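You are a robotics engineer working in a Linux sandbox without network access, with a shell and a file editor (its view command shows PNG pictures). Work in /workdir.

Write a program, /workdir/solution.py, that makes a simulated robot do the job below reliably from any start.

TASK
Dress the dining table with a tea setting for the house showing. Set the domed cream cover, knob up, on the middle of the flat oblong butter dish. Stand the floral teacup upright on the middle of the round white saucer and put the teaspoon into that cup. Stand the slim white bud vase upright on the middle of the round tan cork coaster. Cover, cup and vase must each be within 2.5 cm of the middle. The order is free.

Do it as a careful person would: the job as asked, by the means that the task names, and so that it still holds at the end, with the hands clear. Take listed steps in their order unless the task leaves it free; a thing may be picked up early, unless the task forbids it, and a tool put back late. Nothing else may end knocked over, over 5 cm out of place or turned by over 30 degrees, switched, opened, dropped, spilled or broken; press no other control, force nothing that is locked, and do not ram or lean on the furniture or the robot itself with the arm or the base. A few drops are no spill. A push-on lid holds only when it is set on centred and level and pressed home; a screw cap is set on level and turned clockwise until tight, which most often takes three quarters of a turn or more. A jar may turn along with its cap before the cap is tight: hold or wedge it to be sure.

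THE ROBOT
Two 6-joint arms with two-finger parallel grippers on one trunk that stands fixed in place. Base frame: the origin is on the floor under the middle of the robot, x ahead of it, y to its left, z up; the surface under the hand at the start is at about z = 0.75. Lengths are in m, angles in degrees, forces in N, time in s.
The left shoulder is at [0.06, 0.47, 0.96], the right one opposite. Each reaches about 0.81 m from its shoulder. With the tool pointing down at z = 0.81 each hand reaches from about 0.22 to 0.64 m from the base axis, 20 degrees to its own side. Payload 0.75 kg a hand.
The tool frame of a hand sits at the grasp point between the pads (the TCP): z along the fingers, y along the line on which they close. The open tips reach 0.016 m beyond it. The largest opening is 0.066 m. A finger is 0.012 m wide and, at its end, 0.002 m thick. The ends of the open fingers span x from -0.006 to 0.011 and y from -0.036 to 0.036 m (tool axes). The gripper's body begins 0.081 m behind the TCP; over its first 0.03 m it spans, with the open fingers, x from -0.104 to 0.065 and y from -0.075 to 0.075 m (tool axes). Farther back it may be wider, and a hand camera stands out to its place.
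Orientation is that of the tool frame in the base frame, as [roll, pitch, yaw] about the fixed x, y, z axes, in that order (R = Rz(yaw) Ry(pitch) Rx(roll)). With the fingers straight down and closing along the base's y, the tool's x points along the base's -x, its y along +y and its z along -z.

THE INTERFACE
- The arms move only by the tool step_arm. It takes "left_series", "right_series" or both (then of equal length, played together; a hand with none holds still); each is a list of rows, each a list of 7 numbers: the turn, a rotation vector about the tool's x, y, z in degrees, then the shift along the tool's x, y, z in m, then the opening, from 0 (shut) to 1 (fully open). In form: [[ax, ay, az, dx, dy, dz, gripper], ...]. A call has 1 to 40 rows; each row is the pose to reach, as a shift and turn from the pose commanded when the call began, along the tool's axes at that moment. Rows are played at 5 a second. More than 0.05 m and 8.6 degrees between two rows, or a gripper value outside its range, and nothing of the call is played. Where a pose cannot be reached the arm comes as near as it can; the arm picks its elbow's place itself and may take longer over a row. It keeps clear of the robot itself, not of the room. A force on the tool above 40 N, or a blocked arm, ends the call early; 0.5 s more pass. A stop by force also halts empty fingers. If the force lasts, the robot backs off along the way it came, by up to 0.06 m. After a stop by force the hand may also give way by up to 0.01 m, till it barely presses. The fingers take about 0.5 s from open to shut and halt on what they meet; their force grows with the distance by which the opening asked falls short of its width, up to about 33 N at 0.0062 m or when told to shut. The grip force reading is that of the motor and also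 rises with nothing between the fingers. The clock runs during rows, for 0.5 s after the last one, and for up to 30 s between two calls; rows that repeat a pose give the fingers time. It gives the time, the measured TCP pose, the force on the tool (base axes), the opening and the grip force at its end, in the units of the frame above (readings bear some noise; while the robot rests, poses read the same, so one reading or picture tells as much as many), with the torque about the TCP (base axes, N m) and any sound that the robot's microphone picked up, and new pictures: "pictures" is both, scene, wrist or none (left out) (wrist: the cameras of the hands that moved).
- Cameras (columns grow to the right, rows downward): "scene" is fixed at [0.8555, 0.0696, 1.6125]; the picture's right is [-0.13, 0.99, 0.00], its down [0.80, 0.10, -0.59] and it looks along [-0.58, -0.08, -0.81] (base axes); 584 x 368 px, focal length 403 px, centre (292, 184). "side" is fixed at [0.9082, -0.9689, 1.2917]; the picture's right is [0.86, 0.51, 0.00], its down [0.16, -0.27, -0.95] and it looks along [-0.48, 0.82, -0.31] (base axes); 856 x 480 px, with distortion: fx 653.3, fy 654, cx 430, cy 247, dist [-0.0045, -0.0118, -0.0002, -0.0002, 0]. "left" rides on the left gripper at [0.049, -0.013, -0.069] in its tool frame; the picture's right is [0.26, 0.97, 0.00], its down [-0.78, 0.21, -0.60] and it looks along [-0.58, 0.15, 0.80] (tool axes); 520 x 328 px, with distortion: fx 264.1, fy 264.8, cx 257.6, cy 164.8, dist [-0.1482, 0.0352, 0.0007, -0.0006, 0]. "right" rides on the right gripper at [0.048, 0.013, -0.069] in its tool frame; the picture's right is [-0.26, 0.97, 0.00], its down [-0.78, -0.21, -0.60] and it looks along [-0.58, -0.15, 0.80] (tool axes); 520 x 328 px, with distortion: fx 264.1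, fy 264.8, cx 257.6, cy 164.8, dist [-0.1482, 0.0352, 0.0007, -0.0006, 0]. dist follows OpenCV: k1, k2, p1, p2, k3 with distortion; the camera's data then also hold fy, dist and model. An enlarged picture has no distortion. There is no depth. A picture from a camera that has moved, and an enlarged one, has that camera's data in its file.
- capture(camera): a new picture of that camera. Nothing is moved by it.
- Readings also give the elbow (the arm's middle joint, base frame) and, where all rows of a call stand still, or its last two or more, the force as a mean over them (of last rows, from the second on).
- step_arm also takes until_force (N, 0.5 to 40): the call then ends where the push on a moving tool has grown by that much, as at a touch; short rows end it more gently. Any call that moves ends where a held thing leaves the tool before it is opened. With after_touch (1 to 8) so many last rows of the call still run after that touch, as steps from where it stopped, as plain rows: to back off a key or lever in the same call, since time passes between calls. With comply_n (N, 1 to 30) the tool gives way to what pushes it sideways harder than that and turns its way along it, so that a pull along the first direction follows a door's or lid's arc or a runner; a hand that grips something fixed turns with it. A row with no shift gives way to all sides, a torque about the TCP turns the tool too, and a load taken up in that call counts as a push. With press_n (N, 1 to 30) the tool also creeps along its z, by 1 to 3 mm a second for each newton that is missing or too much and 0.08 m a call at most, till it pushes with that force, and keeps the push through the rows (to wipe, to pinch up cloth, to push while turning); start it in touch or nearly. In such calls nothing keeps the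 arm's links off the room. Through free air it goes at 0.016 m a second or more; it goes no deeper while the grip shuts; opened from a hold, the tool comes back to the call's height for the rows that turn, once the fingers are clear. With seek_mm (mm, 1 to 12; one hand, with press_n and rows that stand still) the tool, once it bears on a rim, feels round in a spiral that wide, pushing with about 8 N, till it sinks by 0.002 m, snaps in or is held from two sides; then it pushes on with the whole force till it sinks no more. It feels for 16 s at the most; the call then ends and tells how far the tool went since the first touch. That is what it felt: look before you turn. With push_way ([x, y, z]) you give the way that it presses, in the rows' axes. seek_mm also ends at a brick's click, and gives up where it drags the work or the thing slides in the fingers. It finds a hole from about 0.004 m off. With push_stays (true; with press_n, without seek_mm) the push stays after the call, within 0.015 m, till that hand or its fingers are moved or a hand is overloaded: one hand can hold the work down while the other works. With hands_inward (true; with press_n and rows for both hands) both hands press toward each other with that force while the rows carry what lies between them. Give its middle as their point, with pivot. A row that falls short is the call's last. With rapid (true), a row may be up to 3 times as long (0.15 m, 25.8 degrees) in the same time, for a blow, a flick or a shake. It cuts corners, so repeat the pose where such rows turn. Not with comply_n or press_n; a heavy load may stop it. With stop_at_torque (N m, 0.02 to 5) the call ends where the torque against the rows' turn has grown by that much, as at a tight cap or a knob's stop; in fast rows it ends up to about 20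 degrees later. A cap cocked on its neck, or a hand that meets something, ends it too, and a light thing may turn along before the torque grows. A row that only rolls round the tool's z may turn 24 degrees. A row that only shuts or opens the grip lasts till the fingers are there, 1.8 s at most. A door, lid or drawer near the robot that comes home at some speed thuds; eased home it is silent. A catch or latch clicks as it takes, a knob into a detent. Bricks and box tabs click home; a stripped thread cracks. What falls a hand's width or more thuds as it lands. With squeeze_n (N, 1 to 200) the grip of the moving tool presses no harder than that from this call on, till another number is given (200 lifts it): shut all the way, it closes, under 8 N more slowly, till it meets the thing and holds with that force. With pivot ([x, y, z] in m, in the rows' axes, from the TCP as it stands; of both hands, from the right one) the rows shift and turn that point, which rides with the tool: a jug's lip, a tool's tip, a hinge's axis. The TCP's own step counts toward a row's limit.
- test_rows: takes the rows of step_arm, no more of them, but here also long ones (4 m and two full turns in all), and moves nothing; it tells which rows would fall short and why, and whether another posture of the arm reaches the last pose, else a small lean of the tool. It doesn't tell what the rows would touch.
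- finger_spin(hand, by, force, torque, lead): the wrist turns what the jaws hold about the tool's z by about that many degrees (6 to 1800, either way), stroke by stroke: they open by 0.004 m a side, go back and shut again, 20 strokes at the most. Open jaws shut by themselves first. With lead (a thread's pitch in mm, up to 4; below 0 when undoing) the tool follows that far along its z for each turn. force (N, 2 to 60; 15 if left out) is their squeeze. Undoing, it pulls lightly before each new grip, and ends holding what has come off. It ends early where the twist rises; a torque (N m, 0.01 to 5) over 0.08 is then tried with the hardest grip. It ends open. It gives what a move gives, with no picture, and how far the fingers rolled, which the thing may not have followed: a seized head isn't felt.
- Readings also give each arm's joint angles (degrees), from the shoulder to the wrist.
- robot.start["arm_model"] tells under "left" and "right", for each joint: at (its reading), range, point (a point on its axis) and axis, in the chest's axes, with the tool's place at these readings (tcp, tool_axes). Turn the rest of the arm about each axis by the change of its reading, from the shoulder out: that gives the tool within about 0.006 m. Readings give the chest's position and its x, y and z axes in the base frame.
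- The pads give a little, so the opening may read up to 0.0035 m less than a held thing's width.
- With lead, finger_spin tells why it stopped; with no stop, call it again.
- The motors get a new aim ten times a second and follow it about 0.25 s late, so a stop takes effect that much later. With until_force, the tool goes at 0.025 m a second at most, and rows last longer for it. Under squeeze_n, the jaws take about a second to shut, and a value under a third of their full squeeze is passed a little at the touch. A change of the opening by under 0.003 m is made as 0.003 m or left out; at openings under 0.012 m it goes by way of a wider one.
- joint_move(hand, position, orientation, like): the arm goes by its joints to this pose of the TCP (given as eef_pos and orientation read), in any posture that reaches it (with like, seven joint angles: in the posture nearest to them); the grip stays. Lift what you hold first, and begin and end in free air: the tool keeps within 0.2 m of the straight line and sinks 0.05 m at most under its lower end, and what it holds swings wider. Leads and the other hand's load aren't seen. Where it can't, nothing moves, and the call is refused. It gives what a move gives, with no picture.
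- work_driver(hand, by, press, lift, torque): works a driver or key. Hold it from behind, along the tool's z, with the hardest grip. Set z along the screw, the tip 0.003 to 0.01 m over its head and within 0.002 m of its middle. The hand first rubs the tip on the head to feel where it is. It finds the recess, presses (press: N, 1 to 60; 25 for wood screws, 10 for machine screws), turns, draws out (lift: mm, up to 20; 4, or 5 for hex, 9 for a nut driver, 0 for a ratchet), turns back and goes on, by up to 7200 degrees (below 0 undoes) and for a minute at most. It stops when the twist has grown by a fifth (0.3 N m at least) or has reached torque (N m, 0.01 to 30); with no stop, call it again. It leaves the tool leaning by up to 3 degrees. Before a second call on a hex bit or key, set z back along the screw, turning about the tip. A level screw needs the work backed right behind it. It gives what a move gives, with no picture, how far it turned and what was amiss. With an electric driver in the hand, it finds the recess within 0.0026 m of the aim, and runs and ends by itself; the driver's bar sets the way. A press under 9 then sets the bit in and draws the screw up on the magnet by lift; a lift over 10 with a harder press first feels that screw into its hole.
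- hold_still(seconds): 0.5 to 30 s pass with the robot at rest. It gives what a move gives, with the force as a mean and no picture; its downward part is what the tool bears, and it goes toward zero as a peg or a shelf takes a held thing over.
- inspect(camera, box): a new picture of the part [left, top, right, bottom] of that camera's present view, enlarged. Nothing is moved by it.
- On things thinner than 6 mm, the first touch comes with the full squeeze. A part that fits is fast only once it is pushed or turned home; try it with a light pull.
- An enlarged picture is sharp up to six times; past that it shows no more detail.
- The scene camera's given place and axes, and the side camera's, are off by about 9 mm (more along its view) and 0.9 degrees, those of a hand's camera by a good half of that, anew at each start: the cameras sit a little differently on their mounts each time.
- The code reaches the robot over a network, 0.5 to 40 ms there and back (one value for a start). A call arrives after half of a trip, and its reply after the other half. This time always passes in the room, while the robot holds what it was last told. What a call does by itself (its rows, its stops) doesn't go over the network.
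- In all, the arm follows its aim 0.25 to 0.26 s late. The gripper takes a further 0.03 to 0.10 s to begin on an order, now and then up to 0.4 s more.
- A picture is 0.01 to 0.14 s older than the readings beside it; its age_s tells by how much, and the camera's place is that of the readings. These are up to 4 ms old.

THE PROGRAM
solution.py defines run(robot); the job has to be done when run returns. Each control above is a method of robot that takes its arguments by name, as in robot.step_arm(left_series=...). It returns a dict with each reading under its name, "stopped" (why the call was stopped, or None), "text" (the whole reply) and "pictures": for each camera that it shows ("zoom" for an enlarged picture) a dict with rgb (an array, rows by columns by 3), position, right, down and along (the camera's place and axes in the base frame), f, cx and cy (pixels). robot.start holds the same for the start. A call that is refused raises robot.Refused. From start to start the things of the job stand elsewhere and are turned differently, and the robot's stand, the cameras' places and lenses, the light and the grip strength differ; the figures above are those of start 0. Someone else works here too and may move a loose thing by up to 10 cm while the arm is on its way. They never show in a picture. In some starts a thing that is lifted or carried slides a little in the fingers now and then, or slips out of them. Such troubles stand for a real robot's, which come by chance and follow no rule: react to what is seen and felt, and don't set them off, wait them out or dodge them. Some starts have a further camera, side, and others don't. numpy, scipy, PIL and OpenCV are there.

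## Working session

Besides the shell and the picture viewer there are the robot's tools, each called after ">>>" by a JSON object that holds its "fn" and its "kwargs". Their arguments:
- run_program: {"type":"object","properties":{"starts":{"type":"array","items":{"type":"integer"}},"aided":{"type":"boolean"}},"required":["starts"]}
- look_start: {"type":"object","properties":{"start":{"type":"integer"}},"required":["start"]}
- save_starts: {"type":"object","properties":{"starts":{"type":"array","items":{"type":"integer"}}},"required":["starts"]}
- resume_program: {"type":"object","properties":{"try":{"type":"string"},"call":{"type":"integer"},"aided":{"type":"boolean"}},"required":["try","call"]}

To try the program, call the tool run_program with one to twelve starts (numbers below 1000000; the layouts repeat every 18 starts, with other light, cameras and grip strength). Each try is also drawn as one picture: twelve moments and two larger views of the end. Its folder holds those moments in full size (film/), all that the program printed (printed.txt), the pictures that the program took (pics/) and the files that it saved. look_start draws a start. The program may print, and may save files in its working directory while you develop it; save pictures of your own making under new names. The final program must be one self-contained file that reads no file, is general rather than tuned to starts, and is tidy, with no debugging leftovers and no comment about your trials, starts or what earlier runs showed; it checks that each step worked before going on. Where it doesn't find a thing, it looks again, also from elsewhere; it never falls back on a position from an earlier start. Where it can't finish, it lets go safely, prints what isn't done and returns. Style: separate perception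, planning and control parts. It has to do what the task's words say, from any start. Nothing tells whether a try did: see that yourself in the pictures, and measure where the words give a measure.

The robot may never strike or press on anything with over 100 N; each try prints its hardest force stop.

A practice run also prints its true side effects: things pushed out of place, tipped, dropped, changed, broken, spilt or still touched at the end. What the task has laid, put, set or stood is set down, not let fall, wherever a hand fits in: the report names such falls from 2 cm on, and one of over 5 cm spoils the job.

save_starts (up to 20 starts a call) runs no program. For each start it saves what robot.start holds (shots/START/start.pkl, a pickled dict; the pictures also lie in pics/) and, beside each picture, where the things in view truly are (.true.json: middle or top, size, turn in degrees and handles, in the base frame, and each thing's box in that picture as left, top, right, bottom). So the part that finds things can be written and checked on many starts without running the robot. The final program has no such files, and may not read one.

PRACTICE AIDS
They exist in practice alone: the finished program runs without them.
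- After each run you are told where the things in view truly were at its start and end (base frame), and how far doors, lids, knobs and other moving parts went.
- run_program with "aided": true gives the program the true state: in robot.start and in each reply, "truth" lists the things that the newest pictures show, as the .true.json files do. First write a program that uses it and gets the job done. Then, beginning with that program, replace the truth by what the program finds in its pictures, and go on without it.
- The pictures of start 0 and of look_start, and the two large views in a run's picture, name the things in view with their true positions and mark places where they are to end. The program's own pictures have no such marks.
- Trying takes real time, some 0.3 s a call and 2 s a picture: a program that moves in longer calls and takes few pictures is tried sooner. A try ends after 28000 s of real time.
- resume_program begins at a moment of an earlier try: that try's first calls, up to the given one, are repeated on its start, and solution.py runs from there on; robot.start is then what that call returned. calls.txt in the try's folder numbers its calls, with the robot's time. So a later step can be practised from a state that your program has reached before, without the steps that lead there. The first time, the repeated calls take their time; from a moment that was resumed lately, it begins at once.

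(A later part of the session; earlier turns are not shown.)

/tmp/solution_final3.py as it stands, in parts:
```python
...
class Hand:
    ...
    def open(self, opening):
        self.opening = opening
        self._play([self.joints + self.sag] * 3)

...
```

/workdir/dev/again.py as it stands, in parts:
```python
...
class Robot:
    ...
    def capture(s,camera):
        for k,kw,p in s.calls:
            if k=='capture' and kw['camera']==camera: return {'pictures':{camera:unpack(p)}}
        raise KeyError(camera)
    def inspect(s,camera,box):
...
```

View /tmp/ends.png

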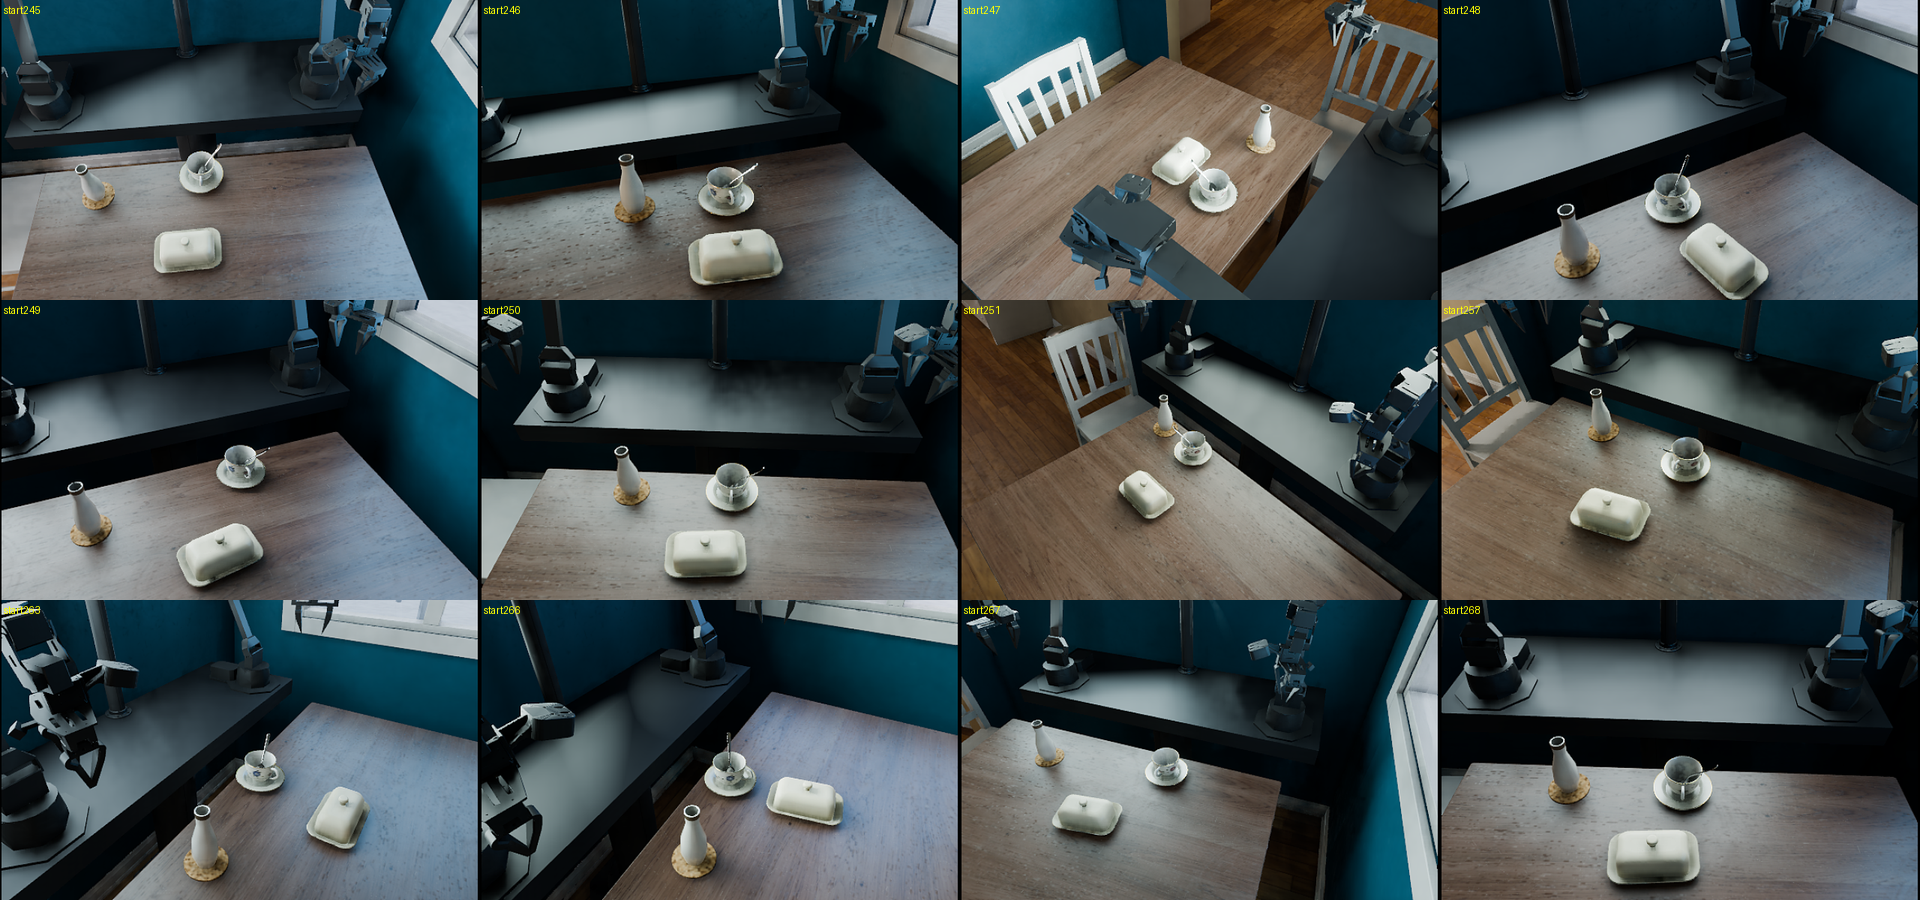

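View /workdir/runs/048_start249/film.png

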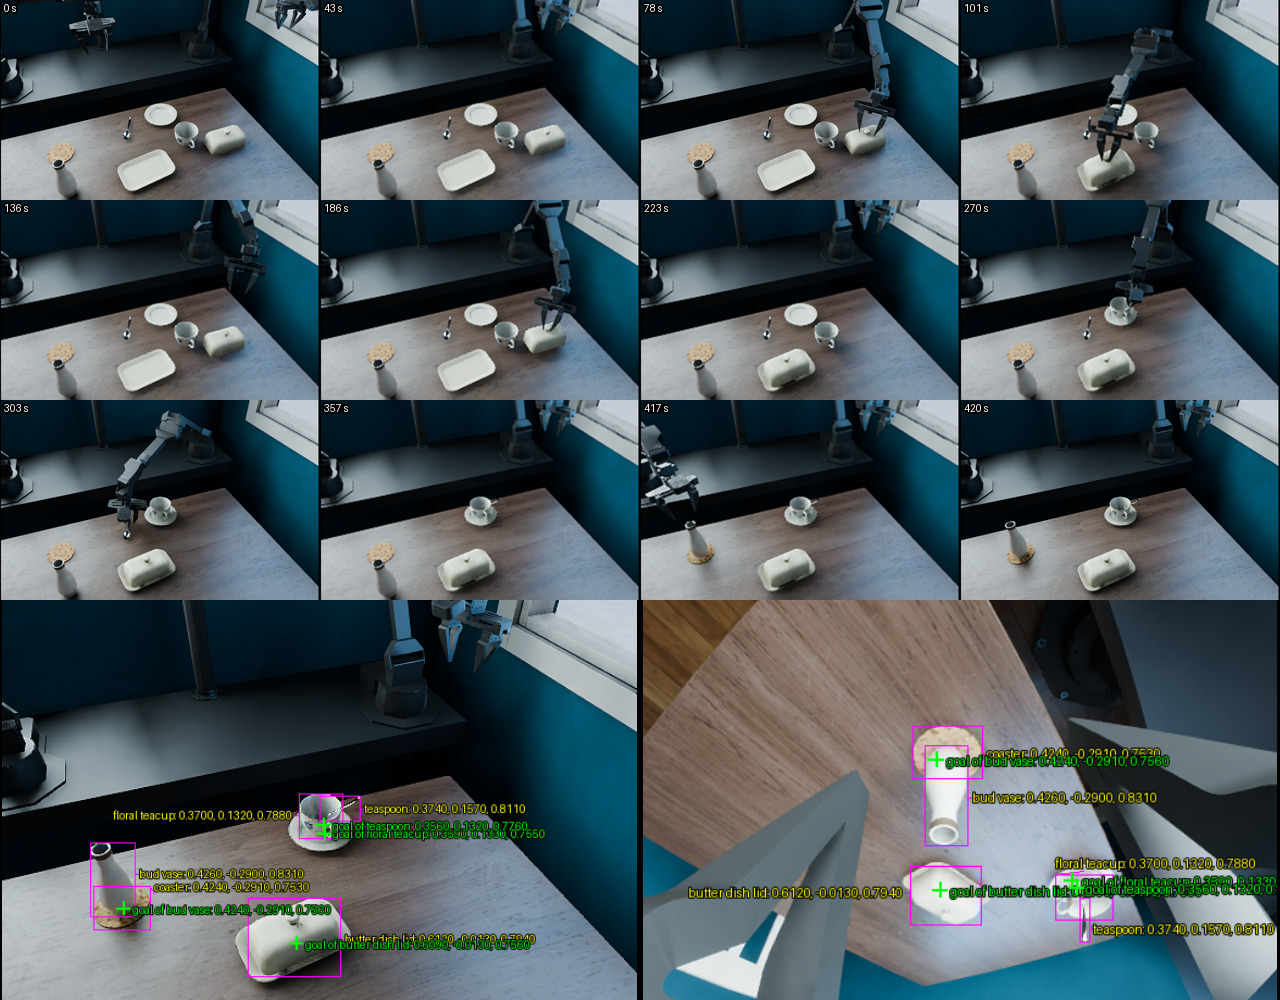

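```bash
cd /workdir; awk '$2>85 && $2<140' runs/048_start249/calls.txt | tr '\n' ';' | cut -c1-1500; echo; ls runs/048_start249/pics/*.png | wc -l; cat runs/048_start249/pics/$(ls runs/048_start249/pics | grep json | sed -n 30p) | cut -c1-600; ls runs/048_start249/pics | grep png | tr '\n' ' ' | cut -c1-1500; echo; awk '$4=="step_arm"{printf "%s:%s ", $1,$2}' runs/048_start257/calls.txt | cut -c1-1500
```

```text
24 93.9 s step_arm;25 93.9 s inspect;26 93.9 s capture;27 96.5 s step_arm;28 98.0 s step_arm;29 98.1 s inspect;30 98.1 s capture;31 100.8 s step_arm;32 102.2 s step_arm;33 103.7 s step_arm;34 105.2 s step_arm;35 106.6 s step_arm;36 108.5 s step_arm;37 109.7 s step_arm;38 111.8 s step_arm;39 113.0 s step_arm;40 115.0 s step_arm;41 116.2 s step_arm;42 118.2 s step_arm;43 126.5 s step_arm;44 131.6 s step_arm;45 132.7 s step_arm;46 136.5 s step_arm;

94
{"position": [0.5212, 0.3466, 0.8294], "right": [0.6198, 0.7677, -0.163], "down": [0.1893, 0.0553, 0.9803], "along": [0.7616, -0.6384, -0.111], "f": 264.1, "cx": 257.6, "cy": 164.8, "fy": 264.8, "dist": [-0.1482, 0.0352, 0.0007, -0.0006, 0], "model": "radial", "age_s": 0.102}
000_left.png 000_right.png 000_scene.png 000_side.png 004_scene.png 005_left.png 006_right.png 007_zoom.png 009_zoom.png 013_scene.png 014_left.png 018_scene.png 019_left.png 023_scene.png 024_left.png 029_scene.png 030_left.png 033_zoom.png 034_left.png 037_zoom.png 038_left.png 061_scene.png 062_left.png 063_right.png 066_scene.png 067_left.png 070_scene.png 071_left.png 075_scene.png 076_left.png 084_scene.png 085_left.png 087_zoom.png 088_left.png 093_zoom.png 094_left.png 103_zoom.png 104_left.png 108_scene.png 109_left.png 110_right.png 112_scene.png 113_left.png 118_scene.png 119_left.png 124_scene.png 125_left.png 131_scene.png 132_left.png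 134_zoom.png 135_left.png 138_zoom.png 139_left.png 144_zoom.png 145_left.png 148_scene.png 149_left.png 150_right.png 152_scene.png 153_left.png 154_zoom.png 156_scene.png 157_left.png 163_scene.png 164_left.png 177_scene.png 178_left.png 181_zoom.png 182_left.png 187_zoom.png 188_left.png 194_zoom.png 195_left.png 199_scene.png 200_left.png 201_right.png 202_zoom.png 204_scene.png 205_right.png 210_scene.png 211_right.png 214_scene.png 215_right.png 223_scene.png 224_right.png 226_zoom.png 227_right.png 230_zoom.png 231_right.png 238_zoom.png 239_right.png 243_scene.png 244_left.png 245_right.png 

1:5.2 2:9.9 8:48.3 11:51.7 12:53.0 15:57.8 16:63.0 21:74.2 24:77.3 25:78.7 28:82.0 29:83.4 32:85.2 33:87.3 34:89.2 35:91.1 38:100.0 41:102.5 42:103.8 45:106.1 46:107.5 47:109.2 48:110.3 51:114.2 52:119.5 57:130.8 60:134.1 61:135.4 62:136.8 63:138.1 66:141.4 67:142.8 68:144.1 71:146.1 72:147.4 73:149.3 74:151.3 75:153.0 78:155.6 79:157.5 80:159.2 83:168.1 86:170.6 89:172.9 90:174.2 91:175.5 92:177.2 93:178.3 96:182.5 97:189.0 102:198.5 105:201.8 106:203.1 109:206.6 110:207.9 113:210.0 114:211.3 115:212.6 116:213.9 117:215.8 118:217.9 121:225.0 124:227.4 127:229.8 128:231.6 129:232.7 132:236.6 133:243.1 137:250.4 140:254.9 141:256.2 144:259.6 145:261.0 148:263.2 149:264.5 150:265.8 151:267.2 152:268.5 153:270.2 154:271.7 155:272.8 156:274.7 157:276.6 160:287.6 161:292.0 164:295.5 165:296.8 166:298.1 169:300.6 170:302.1 171:303.4 172:304.8 173:306.1 174:308.0 175:309.1 178:312.4 179:318.5 185:331.9 188:333.9 189:335.2 192:338.6 193:339.9 194:341.2 197:343.1 198:345.0 199:347.5 202:354.5 205:357.0 208:359.4 209:360.7 210:362.4 211:363.5 214:366.1 215:369.6 
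```

View /workdir/runs/048_start257/film.png

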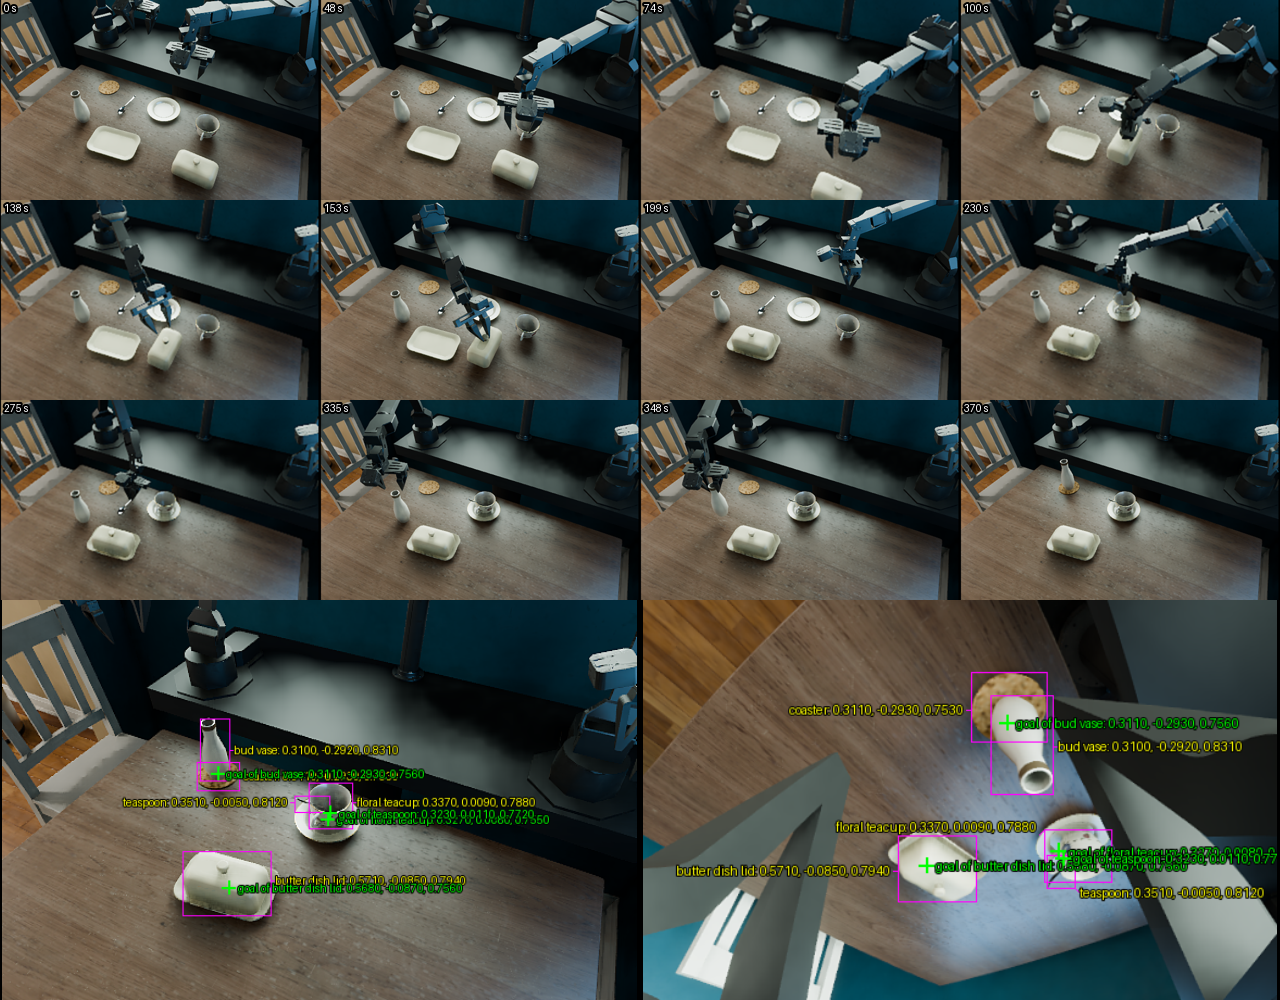

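```bash
cd /workdir; sed -n 1,200p src/40_control.py; sed -n 86,172p src/50_task.py
```

```text
# ======================================================================================
# Control
# ======================================================================================

FRICTION = np.radians([0.12, 0.85, 0.35, 0.15, 0.3, 0.15])   # the lead that keeps each joint moving
ROW_SHIFT, ROW_TURN = 0.028, np.radians(6.0)                 # the most that a row moves at full pace
SQUEEZE = 30
HELD_WIDTHS = {"cover": (0.008, 0.030), "vase": (0.018, 0.061), "cup": (0.0012, 0.009),
               "spoon": (0.0008, 0.013), "bowl": (0.018, 0.032)}


class Setback(Exception):
    """A step did not go as planned."""


class Hand:
    """One arm with its gripper and camera.

    Its true pose is that of the joint readings plus errors: six joint offsets and a twist for the rest.
    A Kalman filter learns them from the pictures.
    """

    def __init__(self, robot, side):
        self.robot, self.side, self.arm = robot, side, Arm(robot.start, side)
        self.errors = np.zeros(12)
        self.covariance = np.diag(np.r_[np.radians([2, 2, 3, 3, 3, 4]), spread((0.008, 0.008, 0.004), 0.5)] ** 2)
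        self.sag, self.friction = np.zeros(6), FRICTION.copy()
        self.opening, self.held, self.grip, self.part = FULL_OPENING, None, None, None
        self.tried = []        # the poses at which it has set out to grasp
        self._read(robot.start)
        self.command = self.arm.tool(self.joints)
        picture = robot.start["pictures"].get(side) or robot.capture(camera=side)["pictures"][side]
        self.mount = true_mount(picture, inverse(self.command) @ camera_pose(picture), self.width)

    def _read(self, reply):
        reading = frame(reply[self.side + "_eef_pos"], turn("xyz", reply[self.side + "_orientation"]))
        self.joints, self.width = self.arm.joints(reading), reply[self.side + "_gripper_width"]
        self.upward_force = reply[self.side + "_ft_force"][2]

    # ---- where it truly is

    def pose_at(self, joints):
        return nudged(self.arm.tool(joints + self.errors[:6]), self.errors[6:])

    @property
    def pose(self):
        return self.pose_at(self.joints)

    def joints_for(self, poses):
        """The joint readings at which the tool truly is at these poses, and whether it can get there."""
        tools = np.array(poses)
        tools[..., :3, 3] -= self.errors[6:9]
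        tools[..., :3, :3] = cv2.Rodrigues(-self.errors[9:])[0] @ tools[..., :3, :3]
        joints = self.arm.joints(tools) - self.errors[:6]
        within = (joints > JOINT_LOW).all(-1) & (joints < JOINT_HIGH).all(-1)
        return joints, within & (self.arm.spare_reach(tools) > 0.001)

    def bodies(self):
        upper, fore, _ = self.arm.links(self.joints + self.errors[:6])
        return gripper(self.pose, self.width) + [(ARM_LINK, upper), (ARM_LINK, fore)]

    def _sensitivity(self):
        columns = [difference(self.pose_at(self.joints + step), self.pose) / 1e-4 for step in 1e-4 * np.eye(6)]
        return np.c_[np.transpose(columns), np.eye(6)]

    def belief(self):
        sensitivity = self._sensitivity()
        return Belief(self.pose, sensitivity @ self.covariance @ sensitivity.T)

    def learn(self, belief):
        """Take over what a fit has made of this hand's belief."""
        gain = self.covariance @ self._sensitivity().T @ belief.weight
        self.errors += gain @ difference(belief.pose, belief.prior)
        self.errors[6:] += difference(belief.pose, self.pose)
        self.covariance -= gain @ (np.linalg.inv(belief.weight) - belief.covariance) @ gain.T
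        self.forget(0.1)

    def forget(self, amount):
        """The errors change with posture and load; an amount of 1 stands for a long move."""
        self.covariance[6:, 6:] += amount * np.diag(spread(0.003, 0.8) ** 2)

    # ---- moves

    def _play(self, aims, **options):
        """Command the joint values, one row each."""
        for first in range(0, len(aims), 40):
            tools = [self.arm.tool(aim) for aim in aims[first:first + 40]]
            steps = [inverse(self.command) @ tool for tool in tools]
            rows = [[*Rotation.from_matrix(step[:3, :3]).as_rotvec(degrees=True), *step[:3, 3],
                     self.opening / FULL_OPENING] for step in steps]
            try:
                reply = self.robot.step_arm(**{self.side + "_series": np.array(rows).tolist()}, **options)
            except self.robot.Refused as refusal:
                raise self._halted(refusal) from refusal
            self._read(reply)
            self.command = tools[-1]
            if reply["stopped"] or "out of reach" in reply["text"]:
                raise self._halted(reply["stopped"] or "a row was out of its reach")

    def _halted(self, reason):
        """The arm now holds itself about where it is; in doubt, aim a little high."""
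        self.command, self.sag = self.arm.tool(self.joints), FRICTION * (0, 1, 0, 0, 0, 0)
        return Setback(f"the {self.side} arm did not finish a move: {reason}")

    def _follow(self, path, pace, touching=False):
        """Ease along a path of joint readings, leading each joint by its friction, and learn how it lags."""
        path = np.vstack([self.joints, path])
        tools = [self.arm.tool(joints) for joints in path]
        steps = np.array([difference(after, before) for before, after in zip(tools, tools[1:])])
        effort = np.cumsum(np.r_[0, np.maximum(length(steps[:, :3]) / ROW_SHIFT, length(steps[:, 3:]) / ROW_TURN)])
        time = np.linspace(0, 1, int(1.3 * effort[-1] / pace) + 3)
        eased = effort[-1] * (time - 0.3 * np.sin(2 * np.pi * time) / (2 * np.pi))
        course = np.transpose([np.interp(eased, effort, values) for values in path.T])
        aims, way = [], np.zeros(6)
        for before, after in zip(course, course[1:]):
            way = np.clip(way + np.clip((after - before) / np.radians(0.15), -1, 1), -1, 1)
            aims.append(after + self.sag + self.friction * way)
        aims += [aims[-1], course[-1] + self.sag]
        self._play(np.maximum(aims, JOINT_LOW - np.radians([5, 0, 5, 5, 5, 5])))
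        self.forget(effort[-1] / 15)
        if not touching:
            lag = np.clip(course[-1] - self.joints, -0.03, 0.03)
            self.sag = np.clip(self.sag + 0.65 * lag, -0.1, 0.1)
            self.friction = np.clip(self.friction + 0.2 * lag * way, 0.5 * FRICTION, 2 * FRICTION)

    def swing(self, pose):
        """Go to the pose by the joints' shortest way."""
        joints = np.clip(self.joints_for(pose)[0], JOINT_LOW, JOINT_HIGH)
        self._follow(np.linspace(self.joints, joints, 20)[1:], 1.0)

    def go(self, poses, pace, touching=False):
        """Go through the poses, as near to each as the joints allow."""
        joints = np.unwrap(np.vstack([self.joints, self.joints_for(poses)[0]]), axis=0)[1:]
        self._follow(np.clip(joints, JOINT_LOW, JOINT_HIGH), pace, touching)

    def reach(self, pose, pace=0.5, tolerance=0.0012):
        """Go straight to the pose, and correct till the hand is there or proves to rest on something."""
        sag, far, heights = self.sag, tolerance + 0.004, []
        for _ in range(5):
            miss = difference(pose, self.pose)
            if length(miss[:3]) < tolerance and length(miss[3:]) < 10 * tolerance:
                return
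            heights.append(-miss[2])
            if len(heights) > 2 and heights[-2] > far and heights[-1] > max(far, 0.8 * heights[-2]):
                break
            self.go(line(self.pose, pose), pace)
        if length(difference(pose, self.pose)[:3]) > far:
            self.sag = sag
            raise Setback(f"the {self.side} hand does not get where it is sent")

    def open(self, opening):
        self.opening = opening
        self._play([self.joints + self.sag] * 3)

    def shut(self):
        self.opening = 0.0
        self._play([self.joints + self.sag] * 7, squeeze_n=SQUEEZE)

    def has_hold(self):
        """Whether the shut fingers are as far apart as the part that they took keeps them."""
        least, most = HELD_WIDTHS[self.part]
        return least < self.width < most


def lift(scene, hand):
    name, pose = hand.held, hand.pose @ hand.grip
    height = least_height(name, pose, scene.poses)
    height += floor_under(carry(pose, SHAPES[name].corners), scene.poses).max() - TABLE_Z
    if lowest(name, pose) < TABLE_Z + height - 0.005:
        sideways = way_out(name, pose, scene.poses)
        if sideways.any():
            hand.go(line(hand.pose, shifted(hand.pose, sideways + 0.005 * UP)), 0.2, touching=True)
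        hand.reach(raised(hand, hand.pose, name, hand.grip, height), 0.3, 0.008)


def check_hold(scene, hand, point=None):
    if not (hand.has_hold() and scene.look(hand, hand.held, point)):
        raise Setback(f"the {hand.held} is not in the fingers as it was")


def bring(scene, hand, intended):
    """Carry the held thing till it is just over its seat, or over a stopover; gives that goal."""
    name, planned, planner = hand.held, dict(scene.poses), Planner(scene)
    goal = planner.goal_of_held(hand, intended)
    if goal is None:
        raise Setback(f"there is no way to carry the {name}")

    def checked(goal):
        check_hold(scene, hand, goal[:3, 3])
        if disturbed(planned, scene.poses):
            raise Setback(f"the table has changed on the way with the {name}")
        if is_stopover(name, goal):
            return goal
        return min(seats(name, scene.poses), key=lambda seat: length(difference(seat, goal)))

    hand.go(planner.safest_path(hand, goal), 0.6)
    goal = checked(goal)
    hand.reach(shifted(goal, 0.015 * UP) @ inverse(hand.grip), 0.3, 0.002)
    return checked(goal)


def set_down(scene, hand, goal):
    """Lower the held thing till it rests at the goal, or the fingertips do, let go and see where it is."""
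    name, tool = hand.held, goal @ inverse(hand.grip)
    tool = shifted(tool, max(0.0, -room_below(tool, hand.width, scene.poses)) * UP)
    hand.reach(shifted(tool, 0.004 * UP), 0.2)
    hand.go(line(hand.pose, shifted(tool, -0.002 * UP)), 0.1, touching=True)
    let_go(scene, hand)
    scene.look(hand, name, goal[:3, 3])


def let_go(scene, hand):
    opening = opening_for(hand.part, hand.pose, scene.poses)
    scene.released(hand)
    hand.open(opening)
    hand.forget(0.5)


def put_away(scene, hand, intended):
    """Take the held thing to its stopover, or else to where it came from, and set it down as it hangs."""
    name, planner = hand.held, Planner(scene)
    stopover = is_stopover(name, intended) and planner.has_room(name, intended, 0.005)
    hand.go(planner.safest_path(hand, intended if stopover else scene.last_seen[name]), 0.6)
    corners = carry(hand.pose @ hand.grip, SHAPES[name].corners)
    drop = min((corners[:, 2] - floor_under(corners, scene.poses)).min() + 0.002,
               room_below(hand.pose, hand.width, scene.poses))
    hand.go(line(hand.pose, shifted(hand.pose, -drop * UP)), 0.2, touching=True)


def deliver(scene, hand, intended):
    """Set the held thing down at its goal or, failing that, on the table. The hand ends empty."""
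    for attempt in range(CARRY_TRIES + 1):
        try:
            if attempt:
                hand.shut()
            if not hand.has_hold():
                print(f"the {hand.held} has slipped from the fingers")
                scene.lost(hand)
            elif attempt < CARRY_TRIES:
                lift(scene, hand)
                check_hold(scene, hand)
                set_down(scene, hand, bring(scene, hand, intended))
            else:
                put_away(scene, hand, intended)
        except Setback as setback:
            print(setback)
        if not hand.held:
            return
    let_go(scene, hand)
```

```bash
cd /workdir; cmp solution.py /tmp/solution_final3.py && cat > solution.py <<'EOF'
def run(robot):
    s = robot.start
    for k in s:
        if k.startswith("left_") or k == "stopped":
            print(k, s[k])
    r = robot.hold_still(seconds=1)
    print("still", r["left_ft_force"], r["left_eef_pos"])
    robot.inspect(camera="scene", box=[170, 200, 350, 360])
    robot.capture(camera="side")
EOF
```

```text
(no output)
```

>>> {"fn": "resume_program", "kwargs": {"try": "048_start249", "call": 37}}

```text
start 249: the program ran to its end; ended at 111 s after 3 calls; force stops 1, the hardest at 40 N; side effects: butter dish cover is still touched; picture: runs/049_start249/film.png
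truly, at the start (base frame, m): butter dish lid middle [0.592, 0.312, 0.787], turned 90.0 degrees; butter dish top [0.609, -0.013, 0.756], turned 98.0 degrees; floral teacup middle [0.545, 0.172, 0.783], turned 0.0 degrees; saucer top [0.359, 0.133, 0.755], turned 98.0 degrees; teaspoon middle [0.384, -0.019, 0.757], turned -23.0 degrees; bud vase middle [0.596, -0.276, 0.825], turned 33.0 degrees; coaster top [0.424, -0.291, 0.756], turned 165.0 degrees; gold-rimmed saucer middle [0.359, 0.133, 0.759], turned 98.0 degrees; coaster middle [0.424, -0.291, 0.753], turned 165.0 degrees
truly, at the end (base frame, m): butter dish lid middle [0.611, -0.009, 0.799], turned 98.0 degrees; floral teacup middle [0.545, 0.172, 0.783], turned 0.0 degrees; saucer top [0.359, 0.133, 0.755], turned 98.0 degrees; teaspoon middle [0.384, -0.019, 0.757], turned -23.0 degrees; bud vase middle [0.596, -0.276, 0.825], turned 33.0 degrees; coaster top [0.424, -0.291, 0.756], turned 165.0 degrees; butter dish middle [0.609, -0.013, 0.758], turned 98.0 degrees; gold-rimmed saucer middle [0.359, 0.133, 0.759], turned 98.0 degrees; coaster middle [0.424, -0.291, 0.753], turned 165.0 degrees
stopped stopped in row 4 (left hand): the force on the tool passed its limit at 40 N (the readings are from after the stop); the commanded pose is now the measured one
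left_eef_pos [0.6079, -0.0197, 0.8324]
left_orientation [174.4, 45.4, 139.4]
left_ft_force [-25.2, 24.6, 1.5]
left_ft_torque [-0.21, -0.32, -0.09]
left_gripper_width 0.0206
left_grip_force 26.2
left_joint angles [43.9, 66.6, 0.0, 33.6, -13.7, 35.6, 13.5]
left_elbow [0.275, 0.2629, 1.0248]
still [-23.4, 22.4, 1.2] [0.608, -0.0195, 0.8317]
```

```bash
cd /workdir; cp /tmp/solution_final3.py solution.py; cmp solution.py runs/048_start268/solution.py && cmp solution.py runs/047_start233/solution.py && echo "identical to the tested file"; python3 - <<'EOF'
import ast,re,collections
s=open('/workdir/solution.py').read(); t=ast.parse(s)
print('imports',[ast.unparse(n) for n in t.body if isinstance(n,(ast.Import,ast.ImportFrom))])
words=collections.Counter(re.findall(r'[A-Za-z_]\w*',s))
print('unused',[n.name for n in ast.walk(t) if isinstance(n,(ast.FunctionDef,ast.ClassDef)) and words[n.name]<2 and not n.name.startswith('__')])
print('unused consts',[w for w,c in words.items() if w.isupper() and c<2 and len(w)>2])
print('longest',max(map(len,s.splitlines())))
EOF
grep -n -i -E "truth|pickle|debug|np\.(save|load)|imwrite|imread|practice|earlier run|todo" solution.py; grep -n "print(" solution.py; head -20 solution.py
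```

```text
identical to the tested file
imports ['import itertools', 'import cv2', 'import numpy as np', 'from scipy.spatial import ConvexHull', 'from scipy.spatial.transform import Rotation']
unused ['run']
unused consts ['CV_32FC1', 'INTER_CUBIC', 'BORDER_REPLICATE', 'CV_32F', 'INTER_LINEAR', 'NOT']
longest 120
924:        """Bring a camera's belief near the truth: by the resting things, and by its hand's load in other views."""
2003:                print(f"the {hand.held} has slipped from the fingers")
2012:            print(setback)
2036:            print(setback)
2038:        print(("done: " if is_done(name, scene.poses) else "NOT done: ") + step)
"""Lay a tea setting: cover on the butter dish, cup on the saucer, spoon in the cup, vase on the coaster.

Perception  fits the outlines of simple solid models to the edges in the pictures. The same fit
            gives the poses of the things, of the fixed cameras and of the hands, whose readings
            are some degrees off.
Planning    chooses hand, grasp and path from the arms' kinematics and the room that is free, with
            a stop on the table where no single hand reaches both ends.
Control     steers the soft arms by their readings, corrected by what the hand cameras see.
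The task    looks before each step, checks it afterwards and repeats what did not work.
"""
import itertools

import cv2
import numpy as np
from scipy.spatial import ConvexHull
from scipy.spatial.transform import Rotation

TABLE_Z = 0.75
HANDS = ("left", "right")
UP = np.array([0.0, 0.0, 1.0])
```

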